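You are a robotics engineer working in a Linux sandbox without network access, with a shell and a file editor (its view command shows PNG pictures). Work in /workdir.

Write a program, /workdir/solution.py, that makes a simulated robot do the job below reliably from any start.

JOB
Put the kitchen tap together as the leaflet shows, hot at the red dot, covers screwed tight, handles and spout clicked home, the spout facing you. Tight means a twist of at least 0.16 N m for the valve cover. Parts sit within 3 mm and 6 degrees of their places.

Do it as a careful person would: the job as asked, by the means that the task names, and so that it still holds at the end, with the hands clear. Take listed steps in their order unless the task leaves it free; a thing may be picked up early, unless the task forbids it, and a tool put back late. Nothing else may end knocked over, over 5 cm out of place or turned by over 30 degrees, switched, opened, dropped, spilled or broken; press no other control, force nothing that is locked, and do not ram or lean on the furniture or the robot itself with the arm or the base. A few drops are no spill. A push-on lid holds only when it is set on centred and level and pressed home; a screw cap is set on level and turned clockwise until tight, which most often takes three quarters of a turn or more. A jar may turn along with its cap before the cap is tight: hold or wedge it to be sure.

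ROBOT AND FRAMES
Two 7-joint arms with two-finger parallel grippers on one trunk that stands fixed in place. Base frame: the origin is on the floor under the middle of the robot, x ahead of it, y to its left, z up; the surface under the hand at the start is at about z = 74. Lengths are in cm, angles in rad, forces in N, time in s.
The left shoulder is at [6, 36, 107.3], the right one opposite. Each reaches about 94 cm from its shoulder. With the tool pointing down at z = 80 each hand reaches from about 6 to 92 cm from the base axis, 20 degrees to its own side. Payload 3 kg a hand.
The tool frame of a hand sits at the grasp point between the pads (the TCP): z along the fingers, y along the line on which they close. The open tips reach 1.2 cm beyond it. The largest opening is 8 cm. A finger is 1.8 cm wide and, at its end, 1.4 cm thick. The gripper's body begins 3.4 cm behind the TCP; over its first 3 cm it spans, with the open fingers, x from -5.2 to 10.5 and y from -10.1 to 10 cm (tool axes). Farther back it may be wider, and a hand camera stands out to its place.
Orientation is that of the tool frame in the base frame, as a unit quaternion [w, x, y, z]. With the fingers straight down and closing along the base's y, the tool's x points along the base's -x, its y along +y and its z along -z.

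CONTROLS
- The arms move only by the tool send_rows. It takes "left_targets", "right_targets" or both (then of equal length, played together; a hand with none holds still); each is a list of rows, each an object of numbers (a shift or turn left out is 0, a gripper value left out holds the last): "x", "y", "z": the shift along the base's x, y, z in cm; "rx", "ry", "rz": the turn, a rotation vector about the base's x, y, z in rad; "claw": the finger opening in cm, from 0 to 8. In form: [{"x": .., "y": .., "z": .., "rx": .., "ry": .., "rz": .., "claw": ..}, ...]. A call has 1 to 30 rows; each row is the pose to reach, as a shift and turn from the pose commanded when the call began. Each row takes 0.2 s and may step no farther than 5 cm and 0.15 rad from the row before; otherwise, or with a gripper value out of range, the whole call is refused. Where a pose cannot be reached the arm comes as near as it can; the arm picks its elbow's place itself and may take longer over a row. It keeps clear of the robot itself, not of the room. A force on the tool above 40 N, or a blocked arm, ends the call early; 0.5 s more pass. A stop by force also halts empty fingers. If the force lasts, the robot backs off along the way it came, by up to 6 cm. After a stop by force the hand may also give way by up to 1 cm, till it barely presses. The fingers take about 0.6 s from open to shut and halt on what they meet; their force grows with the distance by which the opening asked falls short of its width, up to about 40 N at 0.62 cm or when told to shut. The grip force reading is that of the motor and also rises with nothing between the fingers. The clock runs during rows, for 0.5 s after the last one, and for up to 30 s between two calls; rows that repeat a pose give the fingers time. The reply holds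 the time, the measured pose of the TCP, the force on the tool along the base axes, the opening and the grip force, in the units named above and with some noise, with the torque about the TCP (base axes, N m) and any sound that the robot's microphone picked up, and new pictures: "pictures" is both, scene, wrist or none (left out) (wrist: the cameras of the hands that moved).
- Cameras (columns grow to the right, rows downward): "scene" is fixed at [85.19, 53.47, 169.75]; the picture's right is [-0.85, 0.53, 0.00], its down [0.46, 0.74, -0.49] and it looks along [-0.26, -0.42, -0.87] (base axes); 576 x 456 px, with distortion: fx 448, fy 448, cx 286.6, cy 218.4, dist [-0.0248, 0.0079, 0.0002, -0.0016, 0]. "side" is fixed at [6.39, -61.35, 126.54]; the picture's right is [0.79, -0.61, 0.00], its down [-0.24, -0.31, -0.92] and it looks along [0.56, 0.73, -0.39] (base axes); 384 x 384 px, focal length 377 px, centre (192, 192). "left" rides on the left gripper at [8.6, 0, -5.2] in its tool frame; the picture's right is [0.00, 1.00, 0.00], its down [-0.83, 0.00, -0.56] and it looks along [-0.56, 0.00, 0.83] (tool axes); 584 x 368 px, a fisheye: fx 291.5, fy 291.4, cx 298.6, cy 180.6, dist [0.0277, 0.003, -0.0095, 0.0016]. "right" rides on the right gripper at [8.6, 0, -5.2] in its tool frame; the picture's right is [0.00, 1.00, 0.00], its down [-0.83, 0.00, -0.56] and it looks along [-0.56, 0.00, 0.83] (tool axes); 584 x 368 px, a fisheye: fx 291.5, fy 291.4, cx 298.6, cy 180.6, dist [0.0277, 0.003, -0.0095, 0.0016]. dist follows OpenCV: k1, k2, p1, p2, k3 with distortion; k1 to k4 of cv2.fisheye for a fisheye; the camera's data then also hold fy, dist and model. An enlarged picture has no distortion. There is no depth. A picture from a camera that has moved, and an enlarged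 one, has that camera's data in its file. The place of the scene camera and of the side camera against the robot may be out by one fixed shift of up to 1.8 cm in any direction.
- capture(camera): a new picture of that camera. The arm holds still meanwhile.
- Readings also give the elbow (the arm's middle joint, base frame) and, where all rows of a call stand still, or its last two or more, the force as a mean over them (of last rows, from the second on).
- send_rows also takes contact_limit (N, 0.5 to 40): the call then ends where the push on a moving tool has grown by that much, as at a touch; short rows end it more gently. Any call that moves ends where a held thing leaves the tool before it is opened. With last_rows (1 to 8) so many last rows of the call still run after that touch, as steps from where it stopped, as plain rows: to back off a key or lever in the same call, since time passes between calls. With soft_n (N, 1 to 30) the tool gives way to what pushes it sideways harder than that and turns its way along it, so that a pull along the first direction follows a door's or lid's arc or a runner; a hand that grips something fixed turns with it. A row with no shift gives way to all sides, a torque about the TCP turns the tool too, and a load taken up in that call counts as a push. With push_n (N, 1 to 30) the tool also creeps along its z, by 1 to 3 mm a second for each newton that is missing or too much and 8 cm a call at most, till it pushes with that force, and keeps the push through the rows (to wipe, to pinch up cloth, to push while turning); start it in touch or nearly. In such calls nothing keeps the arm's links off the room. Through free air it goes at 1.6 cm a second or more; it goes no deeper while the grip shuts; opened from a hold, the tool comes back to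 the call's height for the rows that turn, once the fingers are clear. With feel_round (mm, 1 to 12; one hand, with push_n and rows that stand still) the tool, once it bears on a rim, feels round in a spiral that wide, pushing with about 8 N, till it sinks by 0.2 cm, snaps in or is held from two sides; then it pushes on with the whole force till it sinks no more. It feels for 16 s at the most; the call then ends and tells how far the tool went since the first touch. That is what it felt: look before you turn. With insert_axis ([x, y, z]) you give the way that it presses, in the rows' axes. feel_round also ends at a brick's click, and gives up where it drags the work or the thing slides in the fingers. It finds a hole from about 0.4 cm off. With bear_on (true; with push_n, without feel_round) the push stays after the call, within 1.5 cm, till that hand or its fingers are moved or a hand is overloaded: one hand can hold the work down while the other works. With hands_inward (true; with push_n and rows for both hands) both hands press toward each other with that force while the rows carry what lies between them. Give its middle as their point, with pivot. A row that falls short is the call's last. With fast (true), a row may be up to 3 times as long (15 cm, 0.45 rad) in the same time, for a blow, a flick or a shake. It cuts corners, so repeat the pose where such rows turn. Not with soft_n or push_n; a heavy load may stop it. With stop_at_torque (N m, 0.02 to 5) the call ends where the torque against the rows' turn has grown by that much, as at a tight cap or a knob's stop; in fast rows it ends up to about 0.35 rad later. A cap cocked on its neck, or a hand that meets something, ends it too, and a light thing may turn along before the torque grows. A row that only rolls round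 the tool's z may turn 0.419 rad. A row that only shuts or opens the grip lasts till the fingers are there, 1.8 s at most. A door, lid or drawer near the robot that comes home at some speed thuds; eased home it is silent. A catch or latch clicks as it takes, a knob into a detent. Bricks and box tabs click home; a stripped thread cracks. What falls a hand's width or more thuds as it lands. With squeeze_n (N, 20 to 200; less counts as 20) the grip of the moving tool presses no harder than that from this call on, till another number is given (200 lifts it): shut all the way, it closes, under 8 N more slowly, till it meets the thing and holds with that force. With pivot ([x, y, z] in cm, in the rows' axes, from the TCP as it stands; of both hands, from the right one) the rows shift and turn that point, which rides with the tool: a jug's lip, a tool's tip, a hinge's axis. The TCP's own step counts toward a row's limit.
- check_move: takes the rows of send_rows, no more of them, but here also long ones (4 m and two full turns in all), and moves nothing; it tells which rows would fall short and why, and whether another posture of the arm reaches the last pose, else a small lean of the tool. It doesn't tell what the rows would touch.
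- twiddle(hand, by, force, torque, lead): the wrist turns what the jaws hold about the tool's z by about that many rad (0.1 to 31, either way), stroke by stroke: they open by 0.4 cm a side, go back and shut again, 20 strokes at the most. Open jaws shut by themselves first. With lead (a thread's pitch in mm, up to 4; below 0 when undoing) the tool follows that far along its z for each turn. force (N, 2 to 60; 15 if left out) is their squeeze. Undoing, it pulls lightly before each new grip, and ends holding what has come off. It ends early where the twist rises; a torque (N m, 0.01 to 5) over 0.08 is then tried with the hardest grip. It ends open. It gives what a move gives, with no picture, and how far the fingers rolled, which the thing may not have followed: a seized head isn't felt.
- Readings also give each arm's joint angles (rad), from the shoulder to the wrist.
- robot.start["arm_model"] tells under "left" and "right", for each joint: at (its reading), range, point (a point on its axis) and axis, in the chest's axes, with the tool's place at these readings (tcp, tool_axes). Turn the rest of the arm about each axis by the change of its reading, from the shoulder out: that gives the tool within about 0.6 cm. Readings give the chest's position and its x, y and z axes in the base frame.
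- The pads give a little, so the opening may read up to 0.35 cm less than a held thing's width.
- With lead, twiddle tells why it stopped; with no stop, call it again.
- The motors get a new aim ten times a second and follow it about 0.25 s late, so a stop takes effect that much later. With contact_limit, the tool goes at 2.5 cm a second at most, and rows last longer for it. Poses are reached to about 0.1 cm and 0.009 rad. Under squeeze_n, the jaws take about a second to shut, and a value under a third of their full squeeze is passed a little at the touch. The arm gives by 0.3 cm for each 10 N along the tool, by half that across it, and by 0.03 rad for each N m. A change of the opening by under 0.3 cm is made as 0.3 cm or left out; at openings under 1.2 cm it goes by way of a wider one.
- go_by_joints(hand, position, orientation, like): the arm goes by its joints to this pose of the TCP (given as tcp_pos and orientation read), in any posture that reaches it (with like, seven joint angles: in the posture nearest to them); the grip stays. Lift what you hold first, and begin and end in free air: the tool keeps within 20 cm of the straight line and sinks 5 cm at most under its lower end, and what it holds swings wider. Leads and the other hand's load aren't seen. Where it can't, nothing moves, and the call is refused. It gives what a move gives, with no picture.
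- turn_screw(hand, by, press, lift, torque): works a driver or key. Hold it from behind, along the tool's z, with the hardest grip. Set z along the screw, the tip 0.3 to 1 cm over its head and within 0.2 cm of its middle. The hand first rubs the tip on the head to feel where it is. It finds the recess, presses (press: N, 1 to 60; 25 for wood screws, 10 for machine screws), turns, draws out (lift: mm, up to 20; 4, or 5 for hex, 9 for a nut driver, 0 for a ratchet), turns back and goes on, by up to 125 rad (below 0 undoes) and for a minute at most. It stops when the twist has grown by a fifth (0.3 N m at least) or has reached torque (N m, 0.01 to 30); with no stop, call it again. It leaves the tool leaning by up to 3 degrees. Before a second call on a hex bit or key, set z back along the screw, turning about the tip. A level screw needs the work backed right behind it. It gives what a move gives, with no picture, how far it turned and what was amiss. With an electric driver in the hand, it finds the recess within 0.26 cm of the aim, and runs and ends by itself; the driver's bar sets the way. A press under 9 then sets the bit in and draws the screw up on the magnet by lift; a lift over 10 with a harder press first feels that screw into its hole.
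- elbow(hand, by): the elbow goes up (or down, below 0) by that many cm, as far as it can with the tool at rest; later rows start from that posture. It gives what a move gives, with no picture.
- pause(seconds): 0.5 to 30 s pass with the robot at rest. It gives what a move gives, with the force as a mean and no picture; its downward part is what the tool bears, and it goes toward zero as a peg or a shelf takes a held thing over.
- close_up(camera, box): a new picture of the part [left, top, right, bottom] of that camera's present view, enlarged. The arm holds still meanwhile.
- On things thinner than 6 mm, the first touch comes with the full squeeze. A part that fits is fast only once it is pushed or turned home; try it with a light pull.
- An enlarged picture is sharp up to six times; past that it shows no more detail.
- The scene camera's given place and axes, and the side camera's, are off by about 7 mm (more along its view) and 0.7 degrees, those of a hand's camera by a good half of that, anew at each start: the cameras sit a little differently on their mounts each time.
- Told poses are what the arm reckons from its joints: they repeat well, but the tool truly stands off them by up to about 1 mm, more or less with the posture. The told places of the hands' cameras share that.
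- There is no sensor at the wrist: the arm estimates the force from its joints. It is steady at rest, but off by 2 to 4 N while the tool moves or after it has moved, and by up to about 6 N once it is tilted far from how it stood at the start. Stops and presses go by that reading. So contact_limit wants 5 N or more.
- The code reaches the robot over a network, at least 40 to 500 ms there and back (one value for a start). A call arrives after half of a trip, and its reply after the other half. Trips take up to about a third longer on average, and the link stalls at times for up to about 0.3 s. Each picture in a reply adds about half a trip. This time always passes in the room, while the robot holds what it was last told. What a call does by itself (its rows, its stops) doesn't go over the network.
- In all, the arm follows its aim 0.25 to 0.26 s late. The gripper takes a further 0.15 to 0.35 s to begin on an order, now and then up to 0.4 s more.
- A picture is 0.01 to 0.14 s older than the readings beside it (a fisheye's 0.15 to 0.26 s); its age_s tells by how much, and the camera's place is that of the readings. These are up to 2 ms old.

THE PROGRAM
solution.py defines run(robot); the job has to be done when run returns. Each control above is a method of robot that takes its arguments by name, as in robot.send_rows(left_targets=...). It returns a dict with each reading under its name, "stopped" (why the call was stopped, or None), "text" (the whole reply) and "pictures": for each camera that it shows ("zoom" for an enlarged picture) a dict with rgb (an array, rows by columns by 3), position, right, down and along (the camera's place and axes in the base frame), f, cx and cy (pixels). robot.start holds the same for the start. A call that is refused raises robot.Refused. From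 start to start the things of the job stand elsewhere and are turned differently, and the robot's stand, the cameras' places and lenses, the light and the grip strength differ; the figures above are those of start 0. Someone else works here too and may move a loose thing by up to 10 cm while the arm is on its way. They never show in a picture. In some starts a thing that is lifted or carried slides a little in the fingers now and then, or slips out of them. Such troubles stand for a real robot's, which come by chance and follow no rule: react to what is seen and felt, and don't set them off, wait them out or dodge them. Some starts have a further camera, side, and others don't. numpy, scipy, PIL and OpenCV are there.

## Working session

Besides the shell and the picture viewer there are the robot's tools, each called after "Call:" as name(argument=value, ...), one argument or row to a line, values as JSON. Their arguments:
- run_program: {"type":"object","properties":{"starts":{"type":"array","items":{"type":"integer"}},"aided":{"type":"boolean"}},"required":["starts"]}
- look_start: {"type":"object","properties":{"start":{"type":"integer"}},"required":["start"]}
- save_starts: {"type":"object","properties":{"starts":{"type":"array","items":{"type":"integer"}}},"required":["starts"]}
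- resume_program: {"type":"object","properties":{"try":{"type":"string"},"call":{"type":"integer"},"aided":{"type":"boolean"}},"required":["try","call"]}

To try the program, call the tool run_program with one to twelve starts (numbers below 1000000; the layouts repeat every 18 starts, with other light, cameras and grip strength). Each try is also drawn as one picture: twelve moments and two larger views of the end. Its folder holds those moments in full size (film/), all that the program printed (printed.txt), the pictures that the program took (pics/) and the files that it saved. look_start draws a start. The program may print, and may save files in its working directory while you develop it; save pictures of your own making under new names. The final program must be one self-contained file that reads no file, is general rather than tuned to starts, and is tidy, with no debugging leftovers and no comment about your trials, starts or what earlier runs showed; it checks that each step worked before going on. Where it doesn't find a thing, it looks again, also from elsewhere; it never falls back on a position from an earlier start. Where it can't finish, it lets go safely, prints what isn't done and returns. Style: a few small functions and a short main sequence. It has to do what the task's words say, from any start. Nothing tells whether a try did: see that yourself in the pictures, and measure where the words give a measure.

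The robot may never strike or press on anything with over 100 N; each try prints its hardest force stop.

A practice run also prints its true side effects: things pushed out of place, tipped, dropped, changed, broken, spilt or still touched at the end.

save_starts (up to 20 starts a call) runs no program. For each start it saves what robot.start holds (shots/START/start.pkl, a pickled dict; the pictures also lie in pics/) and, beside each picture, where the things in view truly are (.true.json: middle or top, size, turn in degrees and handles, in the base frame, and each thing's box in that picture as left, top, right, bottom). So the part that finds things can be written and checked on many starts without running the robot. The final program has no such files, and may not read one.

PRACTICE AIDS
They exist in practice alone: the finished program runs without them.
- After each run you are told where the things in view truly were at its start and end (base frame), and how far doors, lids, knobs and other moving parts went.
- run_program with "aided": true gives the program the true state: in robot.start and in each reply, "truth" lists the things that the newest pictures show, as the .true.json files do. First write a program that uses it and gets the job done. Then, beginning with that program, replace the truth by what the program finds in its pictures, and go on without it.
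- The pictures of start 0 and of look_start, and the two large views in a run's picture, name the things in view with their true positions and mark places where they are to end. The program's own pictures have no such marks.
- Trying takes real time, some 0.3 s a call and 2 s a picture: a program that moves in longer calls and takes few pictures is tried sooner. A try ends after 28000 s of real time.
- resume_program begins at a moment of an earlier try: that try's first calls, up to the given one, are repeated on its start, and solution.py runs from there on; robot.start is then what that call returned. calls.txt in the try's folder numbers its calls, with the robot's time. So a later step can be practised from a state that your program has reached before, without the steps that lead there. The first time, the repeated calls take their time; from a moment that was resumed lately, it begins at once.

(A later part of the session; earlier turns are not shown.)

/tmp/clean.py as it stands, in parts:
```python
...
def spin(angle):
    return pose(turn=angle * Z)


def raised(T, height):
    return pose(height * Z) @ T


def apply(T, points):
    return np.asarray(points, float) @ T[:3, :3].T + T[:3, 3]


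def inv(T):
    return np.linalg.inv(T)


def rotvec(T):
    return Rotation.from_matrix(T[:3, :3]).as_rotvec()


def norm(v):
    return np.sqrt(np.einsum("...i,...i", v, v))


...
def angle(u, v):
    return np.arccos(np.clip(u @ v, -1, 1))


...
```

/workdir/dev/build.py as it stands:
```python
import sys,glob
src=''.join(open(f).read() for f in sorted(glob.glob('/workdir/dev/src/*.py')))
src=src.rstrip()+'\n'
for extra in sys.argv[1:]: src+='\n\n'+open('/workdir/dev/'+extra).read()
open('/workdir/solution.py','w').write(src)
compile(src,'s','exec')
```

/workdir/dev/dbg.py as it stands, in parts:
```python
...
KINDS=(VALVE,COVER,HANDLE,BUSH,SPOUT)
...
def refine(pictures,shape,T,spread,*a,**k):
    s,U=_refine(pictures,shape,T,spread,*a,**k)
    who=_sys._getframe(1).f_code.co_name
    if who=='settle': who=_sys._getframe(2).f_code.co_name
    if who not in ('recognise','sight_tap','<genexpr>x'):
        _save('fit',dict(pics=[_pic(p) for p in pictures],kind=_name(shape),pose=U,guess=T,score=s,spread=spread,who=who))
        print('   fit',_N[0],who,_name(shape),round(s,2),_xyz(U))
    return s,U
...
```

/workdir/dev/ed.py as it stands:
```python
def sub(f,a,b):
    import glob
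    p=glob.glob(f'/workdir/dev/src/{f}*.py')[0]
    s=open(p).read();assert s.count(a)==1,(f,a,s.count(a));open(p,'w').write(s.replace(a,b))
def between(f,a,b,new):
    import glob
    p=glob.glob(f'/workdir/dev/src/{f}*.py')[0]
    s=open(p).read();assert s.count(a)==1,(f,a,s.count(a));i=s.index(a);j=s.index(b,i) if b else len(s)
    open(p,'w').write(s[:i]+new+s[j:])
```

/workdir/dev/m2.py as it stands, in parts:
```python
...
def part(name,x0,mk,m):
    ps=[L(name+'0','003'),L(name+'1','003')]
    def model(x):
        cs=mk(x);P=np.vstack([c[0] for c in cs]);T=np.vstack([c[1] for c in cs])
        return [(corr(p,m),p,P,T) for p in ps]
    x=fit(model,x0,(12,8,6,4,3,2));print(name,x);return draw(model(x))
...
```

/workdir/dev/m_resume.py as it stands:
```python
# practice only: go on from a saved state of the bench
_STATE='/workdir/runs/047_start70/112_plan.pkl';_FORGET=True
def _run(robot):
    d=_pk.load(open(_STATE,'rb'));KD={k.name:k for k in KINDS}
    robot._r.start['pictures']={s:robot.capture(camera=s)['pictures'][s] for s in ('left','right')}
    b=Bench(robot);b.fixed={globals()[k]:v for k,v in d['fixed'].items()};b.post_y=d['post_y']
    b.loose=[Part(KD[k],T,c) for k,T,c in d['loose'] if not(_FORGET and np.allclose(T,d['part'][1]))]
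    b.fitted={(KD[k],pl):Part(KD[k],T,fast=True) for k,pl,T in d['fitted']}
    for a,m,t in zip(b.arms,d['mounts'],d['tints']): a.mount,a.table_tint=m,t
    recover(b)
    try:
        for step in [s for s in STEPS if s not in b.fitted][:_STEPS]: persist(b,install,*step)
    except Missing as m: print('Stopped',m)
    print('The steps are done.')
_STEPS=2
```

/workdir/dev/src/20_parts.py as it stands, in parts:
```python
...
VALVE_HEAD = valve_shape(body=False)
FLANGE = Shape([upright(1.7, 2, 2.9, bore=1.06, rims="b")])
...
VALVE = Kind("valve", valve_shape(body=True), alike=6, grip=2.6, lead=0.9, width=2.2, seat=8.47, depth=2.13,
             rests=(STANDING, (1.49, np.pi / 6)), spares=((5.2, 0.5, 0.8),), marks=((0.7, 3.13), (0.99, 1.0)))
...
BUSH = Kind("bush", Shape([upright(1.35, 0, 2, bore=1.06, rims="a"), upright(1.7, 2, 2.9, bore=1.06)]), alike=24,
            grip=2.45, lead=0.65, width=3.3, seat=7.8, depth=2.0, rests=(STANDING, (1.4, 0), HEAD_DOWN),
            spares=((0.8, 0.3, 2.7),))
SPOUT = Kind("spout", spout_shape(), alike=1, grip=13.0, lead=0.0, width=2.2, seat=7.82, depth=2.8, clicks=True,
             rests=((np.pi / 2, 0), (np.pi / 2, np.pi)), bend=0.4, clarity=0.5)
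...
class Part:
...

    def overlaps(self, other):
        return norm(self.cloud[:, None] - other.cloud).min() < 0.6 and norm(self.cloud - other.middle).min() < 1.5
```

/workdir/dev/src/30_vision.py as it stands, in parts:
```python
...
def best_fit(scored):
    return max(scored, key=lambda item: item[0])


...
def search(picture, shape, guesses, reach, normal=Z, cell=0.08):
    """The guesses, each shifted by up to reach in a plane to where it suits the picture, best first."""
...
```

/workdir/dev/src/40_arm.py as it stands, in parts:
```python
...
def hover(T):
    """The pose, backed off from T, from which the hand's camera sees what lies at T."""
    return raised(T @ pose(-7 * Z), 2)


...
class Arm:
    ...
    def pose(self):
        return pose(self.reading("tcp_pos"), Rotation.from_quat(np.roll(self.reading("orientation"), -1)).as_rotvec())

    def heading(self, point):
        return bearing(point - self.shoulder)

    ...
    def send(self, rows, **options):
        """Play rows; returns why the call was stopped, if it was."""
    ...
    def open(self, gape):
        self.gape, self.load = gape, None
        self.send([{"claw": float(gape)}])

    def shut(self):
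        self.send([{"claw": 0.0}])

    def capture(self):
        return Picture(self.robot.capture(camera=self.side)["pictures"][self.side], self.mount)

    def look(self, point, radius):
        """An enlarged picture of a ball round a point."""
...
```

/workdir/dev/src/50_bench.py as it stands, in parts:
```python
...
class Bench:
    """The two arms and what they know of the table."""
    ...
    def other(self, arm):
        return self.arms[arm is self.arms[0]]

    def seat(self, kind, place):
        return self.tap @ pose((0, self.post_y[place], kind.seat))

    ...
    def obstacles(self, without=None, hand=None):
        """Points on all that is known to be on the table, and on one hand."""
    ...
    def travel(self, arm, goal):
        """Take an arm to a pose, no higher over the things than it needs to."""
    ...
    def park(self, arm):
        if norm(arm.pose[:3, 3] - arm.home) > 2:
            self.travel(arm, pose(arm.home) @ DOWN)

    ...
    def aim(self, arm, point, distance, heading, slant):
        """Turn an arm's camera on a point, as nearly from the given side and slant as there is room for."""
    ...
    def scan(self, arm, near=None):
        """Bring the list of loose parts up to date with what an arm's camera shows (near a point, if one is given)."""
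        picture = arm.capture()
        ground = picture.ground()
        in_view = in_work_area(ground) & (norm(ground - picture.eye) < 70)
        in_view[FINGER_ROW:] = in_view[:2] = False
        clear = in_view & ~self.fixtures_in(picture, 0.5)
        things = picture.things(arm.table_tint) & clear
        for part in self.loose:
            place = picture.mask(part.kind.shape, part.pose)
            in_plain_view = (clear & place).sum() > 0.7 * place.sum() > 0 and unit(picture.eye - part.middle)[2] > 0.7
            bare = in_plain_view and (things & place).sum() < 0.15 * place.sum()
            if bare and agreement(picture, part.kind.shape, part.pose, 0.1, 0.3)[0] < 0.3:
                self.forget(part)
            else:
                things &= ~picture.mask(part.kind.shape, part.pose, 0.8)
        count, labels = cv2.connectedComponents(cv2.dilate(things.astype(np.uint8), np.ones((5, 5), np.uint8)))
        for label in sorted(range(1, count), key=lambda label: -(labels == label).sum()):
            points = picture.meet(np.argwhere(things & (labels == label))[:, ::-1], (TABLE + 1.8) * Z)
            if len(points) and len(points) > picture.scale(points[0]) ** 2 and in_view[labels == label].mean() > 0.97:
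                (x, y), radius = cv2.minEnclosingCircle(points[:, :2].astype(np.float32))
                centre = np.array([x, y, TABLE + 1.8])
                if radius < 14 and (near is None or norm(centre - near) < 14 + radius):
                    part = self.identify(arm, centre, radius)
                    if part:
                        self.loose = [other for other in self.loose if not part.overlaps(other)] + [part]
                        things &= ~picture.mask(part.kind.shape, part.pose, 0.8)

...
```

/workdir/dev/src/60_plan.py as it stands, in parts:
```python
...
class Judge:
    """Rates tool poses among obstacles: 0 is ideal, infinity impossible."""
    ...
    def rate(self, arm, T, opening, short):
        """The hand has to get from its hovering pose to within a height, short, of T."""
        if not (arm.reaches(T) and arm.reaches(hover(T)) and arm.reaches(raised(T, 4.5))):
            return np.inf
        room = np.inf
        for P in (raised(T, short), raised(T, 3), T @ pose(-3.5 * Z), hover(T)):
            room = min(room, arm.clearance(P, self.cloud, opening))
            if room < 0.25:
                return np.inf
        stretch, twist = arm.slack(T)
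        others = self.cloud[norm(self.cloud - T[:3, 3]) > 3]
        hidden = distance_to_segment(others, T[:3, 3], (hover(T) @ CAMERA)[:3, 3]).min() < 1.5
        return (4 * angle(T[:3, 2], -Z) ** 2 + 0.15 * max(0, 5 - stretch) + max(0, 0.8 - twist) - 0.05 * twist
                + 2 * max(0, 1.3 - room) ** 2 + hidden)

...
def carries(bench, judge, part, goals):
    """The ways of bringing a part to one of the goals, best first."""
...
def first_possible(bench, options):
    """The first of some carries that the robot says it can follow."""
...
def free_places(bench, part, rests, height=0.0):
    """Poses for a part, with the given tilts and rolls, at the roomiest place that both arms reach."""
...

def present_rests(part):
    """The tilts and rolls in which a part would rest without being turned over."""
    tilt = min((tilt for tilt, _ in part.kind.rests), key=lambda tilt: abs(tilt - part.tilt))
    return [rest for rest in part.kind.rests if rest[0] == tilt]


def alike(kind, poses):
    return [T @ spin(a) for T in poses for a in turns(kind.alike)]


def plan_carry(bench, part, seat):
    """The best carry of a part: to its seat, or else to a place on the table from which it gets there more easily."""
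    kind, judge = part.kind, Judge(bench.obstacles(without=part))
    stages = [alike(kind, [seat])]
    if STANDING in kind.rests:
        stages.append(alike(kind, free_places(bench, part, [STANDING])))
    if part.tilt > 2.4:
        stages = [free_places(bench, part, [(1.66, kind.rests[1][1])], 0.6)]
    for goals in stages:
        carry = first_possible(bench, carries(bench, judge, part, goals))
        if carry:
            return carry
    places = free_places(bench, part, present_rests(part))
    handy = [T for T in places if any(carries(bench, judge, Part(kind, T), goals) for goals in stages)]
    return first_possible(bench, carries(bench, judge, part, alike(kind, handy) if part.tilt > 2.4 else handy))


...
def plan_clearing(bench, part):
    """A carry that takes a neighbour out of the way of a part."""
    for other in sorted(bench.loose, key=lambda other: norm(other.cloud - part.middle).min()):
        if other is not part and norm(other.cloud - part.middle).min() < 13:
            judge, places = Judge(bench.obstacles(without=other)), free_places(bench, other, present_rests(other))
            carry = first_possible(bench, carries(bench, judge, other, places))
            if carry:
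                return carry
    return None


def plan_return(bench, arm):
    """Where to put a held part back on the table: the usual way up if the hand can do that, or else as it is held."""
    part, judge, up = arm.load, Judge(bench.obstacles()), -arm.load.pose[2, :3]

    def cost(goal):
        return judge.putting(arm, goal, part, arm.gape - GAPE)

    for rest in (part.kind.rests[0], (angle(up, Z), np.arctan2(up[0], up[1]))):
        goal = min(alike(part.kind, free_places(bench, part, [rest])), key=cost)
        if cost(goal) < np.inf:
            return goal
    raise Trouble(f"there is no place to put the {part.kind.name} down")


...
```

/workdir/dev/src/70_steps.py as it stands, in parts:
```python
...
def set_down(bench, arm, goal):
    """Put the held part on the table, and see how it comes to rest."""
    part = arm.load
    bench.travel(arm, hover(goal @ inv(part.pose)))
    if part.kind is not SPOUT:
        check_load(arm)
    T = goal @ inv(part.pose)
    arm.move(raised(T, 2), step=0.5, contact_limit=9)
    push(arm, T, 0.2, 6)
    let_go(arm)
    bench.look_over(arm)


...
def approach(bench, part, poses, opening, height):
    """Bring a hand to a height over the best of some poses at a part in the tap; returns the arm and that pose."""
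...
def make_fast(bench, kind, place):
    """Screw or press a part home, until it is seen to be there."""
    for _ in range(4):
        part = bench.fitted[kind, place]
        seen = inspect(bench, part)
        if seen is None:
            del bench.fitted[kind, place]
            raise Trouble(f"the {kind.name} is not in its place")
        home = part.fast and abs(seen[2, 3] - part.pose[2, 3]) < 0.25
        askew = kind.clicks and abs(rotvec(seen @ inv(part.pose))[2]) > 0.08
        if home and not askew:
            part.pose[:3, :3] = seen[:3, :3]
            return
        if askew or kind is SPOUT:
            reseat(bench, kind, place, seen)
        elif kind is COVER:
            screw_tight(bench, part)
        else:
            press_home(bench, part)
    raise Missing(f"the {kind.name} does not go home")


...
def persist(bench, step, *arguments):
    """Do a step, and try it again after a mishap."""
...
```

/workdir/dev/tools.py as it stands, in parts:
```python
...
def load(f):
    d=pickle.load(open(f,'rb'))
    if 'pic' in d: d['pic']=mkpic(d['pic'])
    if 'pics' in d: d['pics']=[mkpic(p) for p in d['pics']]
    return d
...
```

View /workdir/dev/a.png

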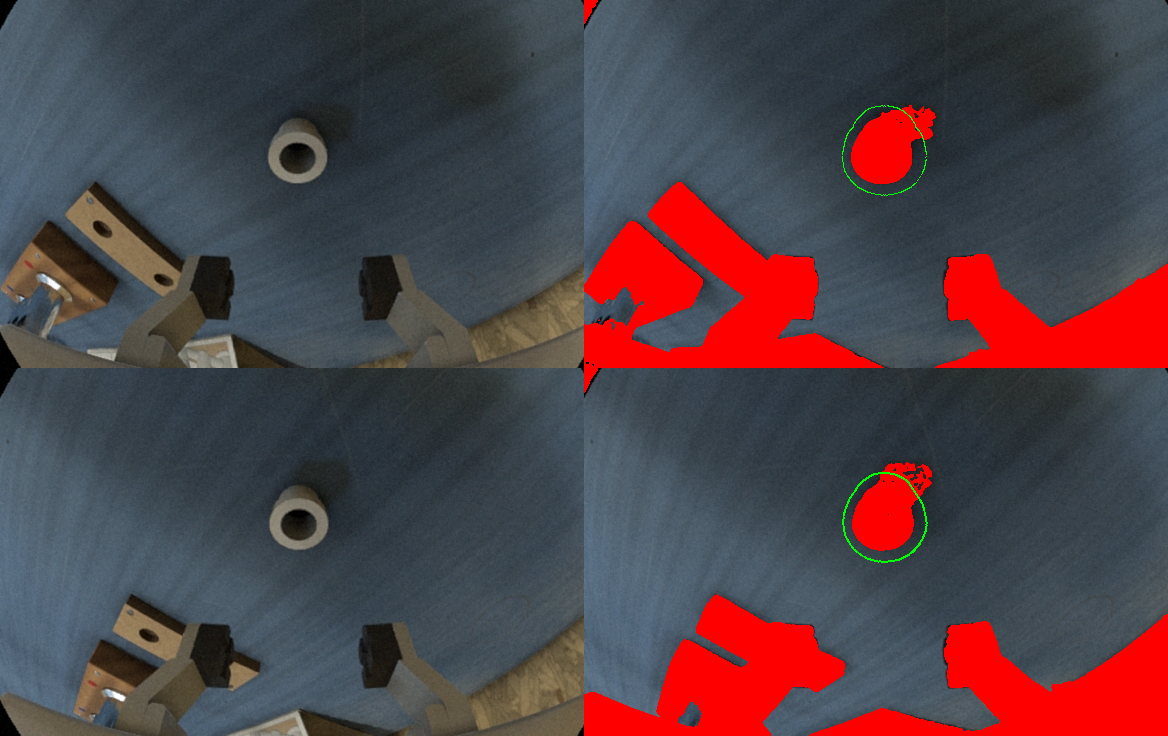

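```bash
cd /workdir/dev; cat > e1.py <<'E'
from ed import *
sub('20','''    def overlaps(self, other):''','''    def same_as(self, other):
        in_line = angle(self.pose[:3, 2], other.pose[:3, 2]) < 0.15
        return self.kind is other.kind and in_line and norm(self.middle - other.middle) < 0.6

    def overlaps(self, other):''')
sub('20','spares=((0.8, 0.3, 2.7),))','spares=((0.8, 0.55, 2.7),))')
sub('50','''                    if part:
                        self.loose''','''                    if part and not any(map(part.same_as, self.loose)):
                        self.loose''')
sub('40','''    def shut(self):
        self.send([{"claw": 0.0}])
''','''    def shut(self):
        """Shut the jaws, a second time if a stop by force has halted them."""
        if self.send([{"claw": 0.0}]):
            self.send([{"claw": 0.0}])
''')
sub('60','''        return (4 * angle(T[:3, 2], -Z) ** 2 + 0.15 * max(0, 5 - stretch) + max(0, 0.8 - twist) - 0.05 * twist
                + 2 * max(0, 1.3 - room) ** 2 + hidden)''','''        from_far_side = max(0, arm.sign * T[1, 2] - 0.5)
        return (4 * angle(T[:3, 2], -Z) ** 2 + 0.15 * max(0, 5 - stretch) + max(0, 0.8 - twist) - 0.05 * twist
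                + 2 * max(0, 1.3 - room) ** 2 + hidden + 8 * from_far_side)''')
sub('70','home = part.fast and abs(seen[2, 3] - part.pose[2, 3]) < 0.25','home = part.fast and seen[2, 3] - part.pose[2, 3] < (0.45 if kind.clicks else 0.25)')
sub('70','''    part = arm.load
    bench.travel(arm, hover(goal @ inv(part.pose)))
    if part.kind is not SPOUT:''','''    part = arm.load
    bench.park(bench.other(arm))
    bench.travel(arm, hover(goal @ inv(part.pose)))
    if part.kind is not SPOUT:''')
E
python3 e1.py; sed -i "s/if who not in ('recognise','sight_tap','<genexpr>x'):/if who=='<genexpr>': who=_sys._getframe(3).f_code.co_name\n    if who=='settle': who=_sys._getframe(4).f_code.co_name\n    if who not in ('recognise','sight_tap'):/" dbg.py; grep -n "who" dbg.py; grep -h "seen spout\|seen handle" ../runs/0[2-5]*/log.txt | sed -E 's/.*seen (\w+) (\w+) \(([-0-9.]+),.*/\1 \2 \3/' | sort -k1,2 -k3n | awk '{k=$1" "$2; a[k]=a[k]" "$3; n[k]++} END{for(k in a){m=split(a[k],v," "); print k,n[k],v[1],v[2],v[3],v[int(m/2)+1],v[m-2],v[m-1],v[m]}}' | head
```

```text
33:    who=_sys._getframe(1).f_code.co_name
34:    if who=='settle': who=_sys._getframe(2).f_code.co_name
35:    if who=='<genexpr>': who=_sys._getframe(3).f_code.co_name
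36:    if who=='settle': who=_sys._getframe(4).f_code.co_name
37:    if who not in ('recognise','sight_tap'):
38:        _save('fit',dict(pics=[_pic(p) for p in pictures],kind=_name(shape),pose=U,guess=T,score=s,spread=spread,who=who))
39:        print('   fit',_N[0],who,_name(shape),round(s,2),_xyz(U))
spout True 87 -0.28 -0.19 -0.17 -0.05 0.08 0.13 0.66
handle False 6 0.0 0.18 0.19 0.2 0.2 0.23 0.27
handle True 203 -0.13 -0.12 -0.11 0.01 0.19 0.19 0.22
```

```bash
cd /workdir/dev; grep -B8 -A8 "seen spout True (0.66" ../runs/0[2-5]*/log.txt | cut -c1-170; grep -h "seen spout" ../runs/0[2-5]*/log.txt | sed -E 's/.*, (-?[0-9]+)\)/\1/' | sort -n | uniq -c | tr '\n' ' '
```

```text
../runs/026_start51/log.txt-   fit 97 socket_shift FLANGE 1.04 [64.43  9.1  81.8   0.   -0.12]
../runs/026_start51/log.txt-  shift [-0.01 -0.02  0.  ]
../runs/026_start51/log.txt-  push 8 left 0.29 off [-0.06  0.06] F [1.5, -3.3, 0.8] True
../runs/026_start51/log.txt-  # 273 send_ro 715.5 heard: snap
../runs/026_start51/log.txt-  push 30 left 0.13 off [-0.13  0.11] F [-1.8, -4.8, 2.3] True
../runs/026_start51/log.txt-   fit 98 <genexpr> spout 0.34 [64.51  9.16 82.33  0.   -1.77]
../runs/026_start51/log.txt-   fit 99 <genexpr> spout 0.36 [64.45  9.11 82.56  0.   13.5 ]
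../runs/026_start51/log.txt-   fit 100 <genexpr> spout 0.36 [64.45  9.11 82.48  0.   -0.01]
../runs/026_start51/log.txt:  seen spout True (0.66, 0)
../runs/026_start51/log.txt-Trying again: no hand gets at the spout.
../runs/026_start51/log.txt-   fit 101 <genexpr> spout 0.36 [64.49  9.13 82.13  0.   -1.94]
../runs/026_start51/log.txt-   fit 102 <genexpr> spout 0.56 [64.44  9.09 81.8   0.   -0.08]
../runs/026_start51/log.txt-   fit 103 <genexpr> spout 0.35 [64.49  9.13 82.58  0.   -1.84]
../runs/026_start51/log.txt-  seen spout True (-0.02, 0)
../runs/026_start51/log.txt-The tap is together.
../runs/026_start51/log.txt-cpu 70
      4 -1      61 0      17 1       5 12 
```

```bash
cd /workdir/dev; cat > e1.py <<'E'
from ed import *
between('70','def inspect(bench, part):','def approach(','''def faults(part, seen):
    """Whether a part in the tap, as it is seen, stands too high, and whether it stands askew."""
    high = seen[2, 3] - part.pose[2, 3] > (0.45 if part.kind.clicks else 0.25)
    return high, part.kind.clicks and abs(rotvec(seen @ inv(part.pose))[2]) > 0.08


def inspect(bench, part):
    """The pose in which a camera sees a part in the tap, if it does; in doubt it looks from three sides."""
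    kind, shape, fits = part.kind, {VALVE: VALVE_HEAD, BUSH: FLANGE}.get(part.kind, part.kind.shape), []
    point, cell = apply(part.pose, shape.middle + Z), max(0.08, 0.012 * shape.radius)
    yaws = np.arange(-0.52, 0.53, 2 * cell / shape.radius) if kind.alike <= 6 else [0]
    guesses = [raised(part.pose, z) @ spin(a) for z, a in product(np.arange(0, kind.depth + 0.3, 1.5 * cell), yaws)]
    arm = min(bench.arms, key=lambda arm: norm(arm.pose[:3, 3] - point))
    bench.park(bench.other(arm))
    for turn in (0, 0.8, -0.8):
        bench.aim(arm, point, 16 + 1.4 * shape.radius, arm.heading(point) + turn * arm.sign, 0.7)
        picture = arm.look(point, shape.radius + 2)
        fits += [refine([picture], shape, T, (0.02, 0.02, 0.2, 0, 0, 0.05))
                 for T in search(picture, shape, guesses, 0, cell=cell)[:5]]
        score, T = best_fit(fits)
        seen = T if score > 0.6 * kind.clarity else None
        if seen is not None and not (part.fast and any(faults(part, seen))):
            break
    return seen


''')
between('70','        home = part.fast and seen','            part.pose[:3, :3] = seen[:3, :3]','''        high, askew = faults(part, seen)
        if part.fast and not high and not askew:
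''')
E
python3 e1.py; sed -n '/^def make_fast/,/^def square_up/p' src/70_steps.py; ls ../runs/051_start85/*plan.pkl | tail -1; sed -i "s#^_STATE=.*#_STATE='$(ls /workdir/runs/051_start85/*plan.pkl | tail -1)';_FORGET=False#" m_resume.py
cat > m_re.py <<'E'
# practice only: force a reseat of the spout
def _run(robot):
    d=_pk.load(open('/workdir/runs/051_start85/'+_F,'rb'));KD={k.name:k for k in KINDS}
    robot._r.start['pictures']={s:robot.capture(camera=s)['pictures'][s] for s in ('left','right')}
    b=Bench(robot);b.fixed={globals()[k]:v for k,v in d['fixed'].items()};b.post_y=d['post_y']
    b.fitted={(KD[k],pl):Part(KD[k],T,fast=True) for k,pl,T in d['fitted']}
    for a,m,t in zip(b.arms,d['mounts'],d['tints']): a.mount,a.table_tint=m,t
    b.fitted[SPOUT,'middle']=Part(SPOUT,b.seat(SPOUT,'middle'),fast=False)
    try:
        persist(b,install,SPOUT,'middle')
        for place in ("hot", "cold"): persist(b, square_up, place)
        persist(b,withdraw)
    except Missing as m: print('Stopped',m)
    print('The steps are done.')
E
echo "_F='$(basename $(ls /workdir/runs/051_start85/*plan.pkl | tail -1))'" >> m_re.py; python3 build.py dbg.py m_re.py
```

```text
def make_fast(bench, kind, place):
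    """Screw or press a part home, until it is seen to be there."""
    for _ in range(4):
        part = bench.fitted[kind, place]
        seen = inspect(bench, part)
        if seen is None:
            del bench.fitted[kind, place]
            raise Trouble(f"the {kind.name} is not in its place")
        high, askew = faults(part, seen)
        if part.fast and not high and not askew:
            part.pose[:3, :3] = seen[:3, :3]
            return
        if askew or kind is SPOUT:
            reseat(bench, kind, place, seen)
        elif kind is COVER:
            screw_tight(bench, part)
        else:
            press_home(bench, part)
    raise Missing(f"the {kind.name} does not go home")


def square_up(bench, place):
../runs/051_start85/357_plan.pkl
```

Call:
resume_program(
  try="051_start85",
  call=321,
)

```text
start 85: the program ran to its end; ended at 863 s after 34 calls; force stops 0; side effects: none; picture: runs/052_start85/film.png
truly, at the start (base frame, cm): hot tap valve middle [47.2, 22.3, 77.0], turned -173.0 degrees; cold tap valve middle [78.5, 26.3, 77.0], turned 89.0 degrees; spout bush middle [55.1, 9.6, 75.4], turned -127.0 degrees; valve cover middle [73.3, 48.7, 75.3], turned -20.0 degrees; hot tap handle middle [50.3, 1.9, 75.6], turned -2.0 degrees; valve cover middle [60.0, 45.5, 75.3], turned -100.0 degrees; cold tap handle middle [54.7, -11.1, 75.6], turned -99.0 degrees; tap spout middle [70.8, -16.1, 75.2], turned -119.0 degrees
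truly, at the end (base frame, cm): hot tap valve middle [64.5, 21.5, 85.5], turned -146.0 degrees; cold tap valve middle [64.5, 6.5, 85.5], turned -30.0 degrees; spout bush middle [64.6, 14.0, 83.3], turned -163.0 degrees; valve cover middle [64.5, 21.5, 85.1], turned -44.0 degrees; hot tap handle middle [64.5, 21.5, 88.6], turned 91.0 degrees; valve cover middle [64.5, 6.5, 85.1], turned -139.0 degrees; cold tap handle middle [64.5, 6.5, 88.6], turned -90.0 degrees; tap spout middle [58.5, 14.0, 91.9], turned -90.0 degrees
The steps are done.
```

```bash
cd /workdir; cut -c1-200 runs/052_start85/log.txt | grep -v "fit .*sight_spout spout\|fit .*inspect\|fit .*make_fast\|fit .*square"
```

```text
  seen spout False (-0.28, 0)
  touch reseat left [64.1 14.  96.9 -1.  -0.3  0.   1.4]
  # 12 send_ro 809.1 heard: pop
   fit 14 sight_spout SPIGOT 0.58 [65.05 14.17 87.97  3.    1.86]
  LOAD True 2.28 [ 0.08 -0.09  0.24] [ 0.05 -0.03  0.03] true-fit None
   fit 15 socket_shift FLANGE 0.9 [64.47 13.91 81.8   0.   -3.63]
  shift [-0.05 -0.07  0.  ]
  push 8 left 0.16 off [-0.  0.] F [-3.2, -0.8, 0.7] True
  # 24 send_ro 837.2 heard: snap
  push 30 left -0.03 off [-0.18 -0.09] F [-6.0, 0.2, 3.3] True
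  seen spout True (0.01, -1)
  seen handle True (-0.05, -1)
  seen handle True (0.03, 0)
The steps are done.
cpu 10
```

```bash
cd /workdir/dev; sed "s/    b.fitted\[SPOUT,'middle'\]=.*/    a=b.arms[0];a.gape=3.6;a.load=Part(SPOUT,inv(a.pose)@raised(b.seat(SPOUT,'middle'),a.pose[2,3]-96.9));persist(b,recover)/" m_re.py > m_re2.py; python3 build.py dbg.py m_re2.py
```

```text
(no output)
```

Call:
resume_program(
  try="051_start85",
  call=334,
)

```text
start 85: the program ran to its end; ended at 923 s after 48 calls; force stops 0; side effects: none; picture: runs/053_start85/film.png
truly, at the start (base frame, cm): hot tap valve middle [47.2, 22.3, 77.0], turned -173.0 degrees; cold tap valve middle [78.5, 26.3, 77.0], turned 89.0 degrees; spout bush middle [55.1, 9.6, 75.4], turned -127.0 degrees; valve cover middle [73.3, 48.7, 75.3], turned -20.0 degrees; hot tap handle middle [50.3, 1.9, 75.6], turned -2.0 degrees; valve cover middle [60.0, 45.5, 75.3], turned -100.0 degrees; cold tap handle middle [54.7, -11.1, 75.6], turned -99.0 degrees; tap spout middle [70.8, -16.1, 75.2], turned -119.0 degrees
truly, at the end (base frame, cm): spout bush middle [64.6, 14.0, 83.3], turned -163.0 degrees; valve cover middle [64.5, 21.5, 85.1], turned -44.0 degrees; hot tap handle middle [64.5, 21.5, 88.6], turned 91.0 degrees; valve cover middle [64.5, 6.5, 85.1], turned -139.0 degrees; cold tap handle middle [64.5, 6.5, 88.6], turned -90.0 degrees; tap spout middle [58.5, 14.0, 91.9], turned -90.0 degrees
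The steps are done.
```

```bash
cd /workdir; cut -c1-200 runs/053_start85/log.txt | grep -v "fit .*sight_spout spout\|fit .*inspect\|fit .*make_fast\|fit .*square"
```

```text
  push 6 left -0.16 off [-0.01 -0.05] F [-0.9, 2.5, 0.1] False
  # 9 send_ro 839.6 heard: thud
   recognise 1 1.23 spout  [ 45.59 -31.55  75.25  90.   -26.22] cpu 0.6
PLAN #15 spout  [ 45.6 -31.6  75.2  90. ] ('right', 2.2, array([ 51.9, -17.6,  75.6,  -0.6,   0. ,   1.5]), array([64.1, 13.6, 97.2,  1. , -0.3,  1.8]), 0) cpu 0.1
   fit 3 check_place spout 0.41 [ 45.87 -31.69  75.25  90.   -25.02]
   fit 4 check_place spout 0.56 [ 45.86 -31.63  75.25  90.   -26.78]
   fit 5 check_place spout 0.47 [ 45.2  -32.12  75.25  90.   -28.91]
   fit 6 check_place spout 0.48 [ 45.15 -32.16  75.25  90.   -29.  ]
   fit 7 check_place spout 0.47 [ 45.45 -32.11  75.25  90.   -27.86]
   fit 8 check_place spout 0.48 [ 45.17 -32.16  75.25  90.   -28.94]
   fit 17 sight_spout SPIGOT 0.65 [67.01 13.88 88.51 10.22  0.02]
  LOAD True 2.32 [ 0.41 -0.71  0.38] [ 0.1   0.01 -0.15] true-fit None
   fit 18 socket_shift FLANGE 0.84 [64.57 13.99 81.8   0.    0.06]
  shift [0.04 0.01 0.  ]
  push 8 left 0.18 off [-0.01  0.03] F [1.5, 2.6, 0.8] True
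  # 36 send_ro 896.2 heard: snap
  push 30 left 0.04 off [-0.05  0.01] F [-0.2, 1.7, -0.2] True
  seen spout True (-0.18, 0)
  seen handle True (0.03, 0)
  seen handle True (-0.11, 0)
The steps are done.
cpu 10
```

```bash
cd /workdir/dev; cat > e1.py <<'E'
from ed import *
sub('60','''    for rest in (part.kind.rests[0], (angle(up, Z), np.arctan2(up[0], up[1]))):
        goal = min(alike(part.kind, free_places(bench, part, [rest])), key=cost)
''','''    for rests in (rests_near(part.kind, 0), [(angle(up, Z), np.arctan2(up[0], up[1]))]):
        goal = min(alike(part.kind, free_places(bench, part, rests)), key=cost)
''')
between('60','def present_rests(part):','def alike(','''def rests_near(kind, tilt):
    """The tilts and rolls in which a part with a given tilt would rest without being turned over."""
    nearest = min((rest[0] for rest in kind.rests), key=lambda other: abs(other - tilt))
    return [rest for rest in kind.rests if rest[0] == nearest]


''')
sub('60','places = free_places(bench, part, present_rests(part))','places = free_places(bench, part, rests_near(kind, part.tilt))')
sub('60','''            judge, places = Judge(bench.obstacles(without=other)), free_places(bench, other, present_rests(other))
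            carry = first_possible(bench, carries(bench, judge, other, places))
''','''            places = free_places(bench, other, rests_near(other.kind, other.tilt))
            carry = first_possible(bench, carries(bench, Judge(bench.obstacles(without=other)), other, places))
''')
E
python3 e1.py; awk 'length>120{print FILENAME": "FNR}' src/*.py; grep -n present_rests src/*; python3 build.py dbg.py
```

```text
(no output)
```

Call:
run_program(
  starts=[89,90,91,92,93,94,95,96,97,98,99,100],
)

```text
start 89: the program ran to its end; ended at 796 s after 303 calls; force stops 0; side effects: none; picture: runs/054_start89/film.png
truly, at the start (base frame, cm): hot tap valve middle [47.1, 10.4, 77.0], turned -33.0 degrees; cold tap valve middle [59.9, -5.7, 77.0], turned 82.0 degrees; spout bush middle [79.1, 29.2, 75.4], turned 159.0 degrees; valve cover middle [71.5, 28.0, 75.3], turned -123.0 degrees; hot tap handle middle [61.8, -21.2, 75.6], turned 22.0 degrees; valve cover middle [72.5, 35.1, 75.3], turned 1.0 degrees; cold tap handle middle [56.1, -33.2, 75.6], turned -163.0 degrees; tap spout middle [77.7, -31.5, 75.2], turned -129.0 degrees
truly, at the end (base frame, cm): hot tap valve middle [69.5, 6.5, 85.5], turned -30.0 degrees; cold tap valve middle [69.5, -8.5, 85.5], turned 154.0 degrees; spout bush middle [69.5, -1.0, 83.2], turned 151.0 degrees; valve cover middle [69.5, -8.5, 85.1], turned -135.0 degrees; hot tap handle middle [69.5, 6.5, 88.6], turned 0.0 degrees; valve cover middle [69.5, 6.5, 85.1], turned -19.0 degrees; cold tap handle middle [69.5, -8.5, 88.6], turned 180.0 degrees; tap spout middle [63.5, -1.0, 91.9], turned -90.0 degrees
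Trying again: the cover is not where it was.
The tap is together.

start 90: the program ran to its end; ended at 995 s after 444 calls; force stops 0; side effects: none; picture: runs/054_start90/film.png
truly, at the start (base frame, cm): hot tap valve middle [79.9, 9.4, 77.0], turned 50.0 degrees; cold tap valve middle [52.0, 29.0, 77.0], turned -117.0 degrees; spout bush middle [57.3, 22.6, 75.4], turned -11.0 degrees; valve cover middle [71.6, 47.5, 75.3], turned -61.0 degrees; hot tap handle middle [45.9, 3.0, 75.6], turned 135.0 degrees; valve cover middle [54.7, 43.4, 75.3], turned -149.0 degrees; cold tap handle middle [50.8, -12.5, 75.6], turned -40.0 degrees; tap spout middle [69.8, -16.6, 75.2], turned -122.0 degrees
truly, at the end (base frame, cm): hot tap valve middle [64.5, 21.5, 85.5], turned 30.0 degrees; cold tap valve middle [64.6, 6.5, 85.5], turned -150.0 degrees; spout bush middle [29.1, 7.7, 75.4], turned -111.0 degrees; valve cover middle [64.5, 21.5, 85.1], turned -84.0 degrees; hot tap handle middle [64.5, 21.5, 88.6], turned -180.0 degrees; valve cover middle [64.5, 6.5, 85.1], turned 168.0 degrees; cold tap handle middle [64.6, 6.5, 88.6], turned 91.0 degrees; tap spout middle [69.9, -16.8, 75.2], turned -123.0 degrees
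Trying again: the valve slipped out of the fingers.
Trying again: the handle slipped out of the fingers.
Trying again: the handle is not where it was.
Trying again: the bush slipped out of the fingers.
Stopped: the bush is nowhere to be seen. Not done: middle bush, middle spout.

start 91: the program ran to its end; ended at 2148 s after 973 calls; force stops 0; side effects: none; picture: runs/054_start91/film.png
truly, at the start (base frame, cm): hot tap valve middle [73.8, 22.3, 77.0], turned -110.0 degrees; cold tap valve middle [51.4, 28.0, 77.0], turned -1.0 degrees; spout bush middle [81.5, 7.4, 75.4], turned 56.0 degrees; valve cover middle [84.8, 21.4, 75.3], turned -34.0 degrees; hot tap handle middle [54.6, -28.9, 75.6], turned 47.0 degrees; valve cover middle [69.1, 27.9, 75.3], turned -12.0 degrees; cold tap handle middle [53.0, -41.9, 75.6], turned 65.0 degrees; tap spout middle [75.2, -31.8, 75.2], turned -126.0 degrees
truly, at the end (base frame, cm): hot tap valve middle [69.5, 1.6, 85.5], turned -143.0 degrees; cold tap valve middle [69.5, -13.4, 85.5], turned 29.0 degrees; spout bush middle [80.6, 4.0, 75.4], turned 146.0 degrees; valve cover middle [69.5, -13.5, 85.1], turned -58.0 degrees; hot tap handle middle [69.5, 1.6, 88.6], turned 1.0 degrees; valve cover middle [69.5, 1.5, 85.1], turned -44.0 degrees; cold tap handle middle [69.5, -13.4, 88.6], turned 90.0 degrees; tap spout middle [75.2, -31.8, 75.2], turned -126.0 degrees
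Trying again: no way is found to bring the bush to its place.
Trying again: no way is found to bring the bush to its place.
Trying again: no way is found to bring the bush to its place.
Trying again: no way is found to bring the bush to its place.
Trying again: no way is found to bring the bush to its place.
Trying again: no way is found to bring the bush to its place.
Trying again: no way is found to bring the bush to its place.
Trying again: no way is found to bring the bush to its place.
Stopped: a step failed again and again. Not done: middle bush, middle spout.

start 92: the program ran to its end; ended at 717 s after 285 calls; force stops 0; side effects: none; picture: runs/054_start92/film.png
truly, at the start (base frame, cm): hot tap valve middle [64.7, 27.8, 77.0], turned 25.0 degrees; cold tap valve middle [78.5, 32.6, 77.0], turned 9.0 degrees; spout bush middle [53.2, -3.2, 75.4], turned -38.0 degrees; valve cover middle [70.9, 29.8, 75.3], turned -96.0 degrees; hot tap handle middle [51.0, -13.8, 75.6], turned 95.0 degrees; valve cover middle [57.6, 38.2, 75.3], turned 79.0 degrees; cold tap handle middle [46.8, -24.9, 75.6], turned 66.0 degrees; tap spout middle [72.8, -31.2, 75.2], turned -125.0 degrees
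truly, at the end (base frame, cm): hot tap valve middle [64.5, 6.5, 85.5], turned -31.0 degrees; cold tap valve middle [64.6, -8.5, 85.5], turned -30.0 degrees; spout bush middle [64.6, -1.0, 83.3], turned -45.0 degrees; valve cover middle [64.5, -8.5, 85.1], turned -120.0 degrees; hot tap handle middle [64.5, 6.5, 88.6], turned 90.0 degrees; valve cover middle [64.5, 6.5, 85.1], turned 51.0 degrees; cold tap handle middle [64.6, -8.5, 88.6], turned 90.0 degrees; tap spout middle [58.5, -1.1, 91.9], turned -89.0 degrees
The tap is together.

start 93: the program ran to its end; ended at 715 s after 286 calls; force stops 0; side effects: none; picture: runs/054_start93/film.png
truly, at the start (base frame, cm): hot tap valve middle [54.2, 22.9, 77.0], turned -173.0 degrees; cold tap valve middle [85.6, 39.6, 77.0], turned -60.0 degrees; spout bush middle [76.8, 1.2, 75.4], turned 126.0 degrees; valve cover middle [66.8, 37.0, 75.3], turned 18.0 degrees; hot tap handle middle [58.1, -15.2, 75.6], turned 84.0 degrees; valve cover middle [52.7, 32.0, 75.3], turned -119.0 degrees; cold tap handle middle [41.5, -7.8, 75.6], turned -30.0 degrees; tap spout middle [77.1, -25.2, 75.2], turned -118.0 degrees
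truly, at the end (base frame, cm): hot tap valve middle [64.5, 11.5, 85.5], turned 150.0 degrees; cold tap valve middle [64.5, -3.5, 85.5], turned -90.0 degrees; spout bush middle [64.6, 4.0, 83.3], turned 117.0 degrees; valve cover middle [64.5, 11.5, 85.1], turned 3.0 degrees; hot tap handle middle [64.5, 11.5, 88.6], turned 91.0 degrees; valve cover middle [64.5, -3.5, 85.1], turned -145.0 degrees; cold tap handle middle [64.5, -3.5, 88.6], turned -90.0 degrees; tap spout middle [58.5, 4.0, 91.9], turned -90.0 degrees
The tap is together.

start 94: the program ran to its end; ended at 889 s after 310 calls; force stops 1, the hardest at 78 N; side effects: none; picture: runs/054_start94/film.png
truly, at the start (base frame, cm): hot tap valve middle [86.1, -15.3, 77.0], turned 139.0 degrees; cold tap valve middle [84.6, -4.3, 77.0], turned 180.0 degrees; spout bush middle [55.5, -6.2, 75.4], turned -160.0 degrees; valve cover middle [81.1, 25.3, 75.3], turned 34.0 degrees; hot tap handle middle [56.1, -19.7, 75.6], turned -100.0 degrees; valve cover middle [71.6, 23.5, 75.3], turned 119.0 degrees; cold tap handle middle [50.9, -38.1, 75.6], turned 77.0 degrees; tap spout middle [84.3, -33.1, 75.2], turned -126.0 degrees
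truly, at the end (base frame, cm): hot tap valve middle [74.5, 1.5, 85.5], turned 151.0 degrees; cold tap valve middle [74.5, -13.5, 85.5], turned 90.0 degrees; spout bush middle [74.5, -5.9, 83.3], turned -179.0 degrees; valve cover middle [74.5, 1.5, 85.1], turned 6.0 degrees; hot tap handle middle [74.5, 1.5, 88.6], turned -90.0 degrees; valve cover middle [74.5, -13.5, 85.1], turned 122.0 degrees; cold tap handle middle [74.5, -13.5, 88.6], turned 90.0 degrees; tap spout middle [68.5, -6.0, 91.9], turned -90.0 degrees
The tap is together.

start 95: the program ran to its end; ended at 832 s after 313 calls; force stops 0; side effects: none; picture: runs/054_start95/film.png
truly, at the start (base frame, cm): hot tap valve middle [64.0, 13.6, 77.0], turned -170.0 degrees; cold tap valve middle [64.3, 2.6, 77.0], turned 85.0 degrees; spout bush middle [57.7, -10.9, 75.4], turned -105.0 degrees; valve cover middle [91.4, 26.7, 75.3], turned -160.0 degrees; hot tap handle middle [59.5, -19.7, 75.6], turned -93.0 degrees; valve cover middle [68.4, 35.2, 75.3], turned 111.0 degrees; cold tap handle middle [63.1, -29.9, 75.6], turned 43.0 degrees; tap spout middle [79.9, -31.5, 75.2], turned -129.0 degrees
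truly, at the end (base frame, cm): hot tap valve middle [74.5, 6.5, 85.5], turned 151.0 degrees; cold tap valve middle [74.5, -8.5, 85.5], turned 150.0 degrees; spout bush middle [74.6, -1.0, 83.2], turned -129.0 degrees; valve cover middle [74.5, -8.5, 85.1], turned 100.0 degrees; hot tap handle middle [74.5, 6.5, 88.6], turned -90.0 degrees; valve cover middle [74.5, 6.5, 85.1], turned 95.0 degrees; cold tap handle middle [74.5, -8.5, 88.6], turned 0.0 degrees; tap spout middle [68.5, -0.9, 91.9], turned -91.0 degrees
Trying again: the cover in the jaws is not as it should be.
The tap is together.

start 96: the program ran to its end; ended at 757 s after 282 calls; force stops 0; side effects: none; picture: runs/054_start96/film.png
truly, at the start (base frame, cm): hot tap valve middle [80.2, 18.1, 77.0], turned 54.0 degrees; cold tap valve middle [49.8, 30.3, 77.0], turned 89.0 degrees; spout bush middle [64.5, 27.2, 75.4], turned 70.0 degrees; valve cover middle [78.4, 32.1, 75.3], turned -23.0 degrees; hot tap handle middle [59.8, -15.9, 75.6], turned 75.0 degrees; valve cover middle [63.1, 39.5, 75.3], turned -31.0 degrees; cold tap handle middle [71.1, -23.2, 75.6], turned -177.0 degrees; tap spout middle [83.4, -23.6, 75.2], turned -129.0 degrees
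truly, at the end (base frame, cm): cold tap valve middle [74.5, -3.5, 85.5], turned 90.0 degrees; spout bush middle [74.5, 4.0, 83.3], turned 75.0 degrees; valve cover middle [74.5, -3.5, 85.1], turned -3.0 degrees; hot tap handle middle [74.5, 11.5, 88.6], turned 91.0 degrees; valve cover middle [74.5, 11.5, 85.1], turned -53.0 degrees; cold tap handle middle [74.5, -3.5, 88.6], turned -179.0 degrees; tap spout middle [68.5, 4.0, 91.9], turned -90.0 degrees
The tap is together.

start 97: the program ran to its end; ended at 741 s after 304 calls; force stops 0; side effects: none; picture: runs/054_start97/film.png
truly, at the start (base frame, cm): hot tap valve middle [59.7, 15.3, 77.0], turned -42.0 degrees; cold tap valve middle [80.7, 10.1, 77.0], turned 34.0 degrees; spout bush middle [71.4, 49.4, 75.4], turned -3.0 degrees; valve cover middle [92.6, 31.3, 75.3], turned 84.0 degrees; hot tap handle middle [46.9, 0.2, 75.6], turned 57.0 degrees; valve cover middle [81.9, 38.2, 75.3], turned -119.0 degrees; cold tap handle middle [55.5, -19.7, 75.6], turned -18.0 degrees; tap spout middle [76.5, -23.1, 75.2], turned -130.0 degrees
truly, at the end (base frame, cm): hot tap valve middle [69.5, 16.5, 85.5], turned -150.0 degrees; cold tap valve middle [69.5, 1.6, 85.5], turned 150.0 degrees; spout bush middle [69.5, 9.0, 83.3], turned -12.0 degrees; valve cover middle [69.5, 1.5, 85.1], turned 170.0 degrees; hot tap handle middle [69.5, 16.5, 88.6], turned 90.0 degrees; valve cover middle [69.5, 16.5, 85.1], turned -144.0 degrees; cold tap handle middle [69.5, 1.6, 88.6], turned -1.0 degrees; tap spout middle [63.5, 9.0, 91.9], turned -90.0 degrees
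The tap is together.

start 98: the program ran to its end; ended at 717 s after 285 calls; force stops 0; side effects: none; picture: runs/054_start98/film.png
truly, at the start (base frame, cm): hot tap valve middle [46.2, 27.8, 77.0], turned -15.0 degrees; cold tap valve middle [54.3, -3.3, 77.0], turned 62.0 degrees; spout bush middle [42.9, -7.9, 75.4], turned -141.0 degrees; valve cover middle [78.8, 18.7, 75.3], turned -74.0 degrees; hot tap handle middle [52.8, -19.6, 75.6], turned 133.0 degrees; valve cover middle [68.0, 42.3, 75.3], turned -90.0 degrees; cold tap handle middle [56.2, -31.3, 75.6], turned 94.0 degrees; tap spout middle [73.5, -27.5, 75.2], turned -133.0 degrees
truly, at the end (base frame, cm): hot tap valve middle [64.5, 6.5, 85.5], turned -32.0 degrees; cold tap valve middle [64.5, -8.5, 85.5], turned -31.0 degrees; spout bush middle [64.6, -1.0, 83.3], turned -96.0 degrees; valve cover middle [64.5, -8.5, 85.1], turned -124.0 degrees; hot tap handle middle [64.5, 6.5, 88.6], turned -180.0 degrees; valve cover middle [64.5, 6.5, 85.1], turned -118.0 degrees; cold tap handle middle [64.5, -8.5, 88.6], turned 90.0 degrees; tap spout middle [58.5, -1.0, 91.9], turned -90.0 degrees
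The tap is together.

start 99: the program ran to its end; ended at 987 s after 410 calls; force stops 0; side effects: none; picture: runs/054_start99/film.png
truly, at the start (base frame, cm): hot tap valve middle [63.5, -9.5, 77.0], turned 67.0 degrees; cold tap valve middle [64.1, 8.9, 77.0], turned -17.0 degrees; spout bush middle [68.4, 21.7, 75.4], turned -141.0 degrees; valve cover middle [83.8, 22.8, 75.3], turned -159.0 degrees; hot tap handle middle [47.0, -8.3, 75.6], turned -137.0 degrees; valve cover middle [78.6, 32.0, 75.3], turned -179.0 degrees; cold tap handle middle [55.3, -27.3, 75.6], turned -136.0 degrees; tap spout middle [82.4, -38.1, 75.2], turned -154.0 degrees
truly, at the end (base frame, cm): hot tap valve middle [74.5, 1.6, 85.5], turned 30.0 degrees; cold tap valve middle [74.5, -13.5, 85.5], turned -30.0 degrees; spout bush middle [74.8, -6.2, 84.8], turned -131.0 degrees; valve cover middle [74.5, -13.5, 85.1], turned -163.0 degrees; hot tap handle middle [74.5, 1.6, 88.6], turned -91.0 degrees; valve cover middle [74.5, 1.5, 85.1], turned 150.0 degrees; cold tap handle middle [74.5, -13.5, 88.6], turned 180.0 degrees; tap spout middle [82.4, -38.1, 75.2], turned -154.0 degrees
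Trying again: the cover slipped out of the fingers.
Trying again: the bush is not in its place.
Stopped: the bush is nowhere to be seen. Not done: middle bush, middle spout.

start 100: the program ran to its end; ended at 771 s after 283 calls; force stops 0; side effects: none; picture: runs/054_start100/film.png
truly, at the start (base frame, cm): hot tap valve middle [63.7, 47.8, 77.0], turned 149.0 degrees; cold tap valve middle [47.3, 23.3, 77.0], turned -106.0 degrees; spout bush middle [83.9, 32.4, 75.4], turned 14.0 degrees; valve cover middle [67.5, 39.7, 75.3], turned 172.0 degrees; hot tap handle middle [49.0, -22.7, 75.6], turned -156.0 degrees; valve cover middle [47.6, 36.4, 75.3], turned -94.0 degrees; cold tap handle middle [57.8, -21.8, 75.6], turned 88.0 degrees; tap spout middle [70.7, -16.7, 75.2], turned -121.0 degrees
truly, at the end (base frame, cm): hot tap valve middle [64.5, 16.6, 85.5], turned 90.0 degrees; cold tap valve middle [64.5, 1.6, 85.5], turned -150.0 degrees; spout bush middle [64.6, 9.0, 83.2], turned 0.0 degrees; valve cover middle [64.5, 16.5, 85.1], turned 160.0 degrees; hot tap handle middle [64.5, 16.6, 88.6], turned -90.0 degrees; valve cover middle [64.5, 1.5, 85.1], turned -119.0 degrees; cold tap handle middle [64.5, 1.6, 88.6], turned 91.0 degrees; tap spout middle [58.5, 9.0, 91.9], turned -89.0 degrees
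The tap is together.
```

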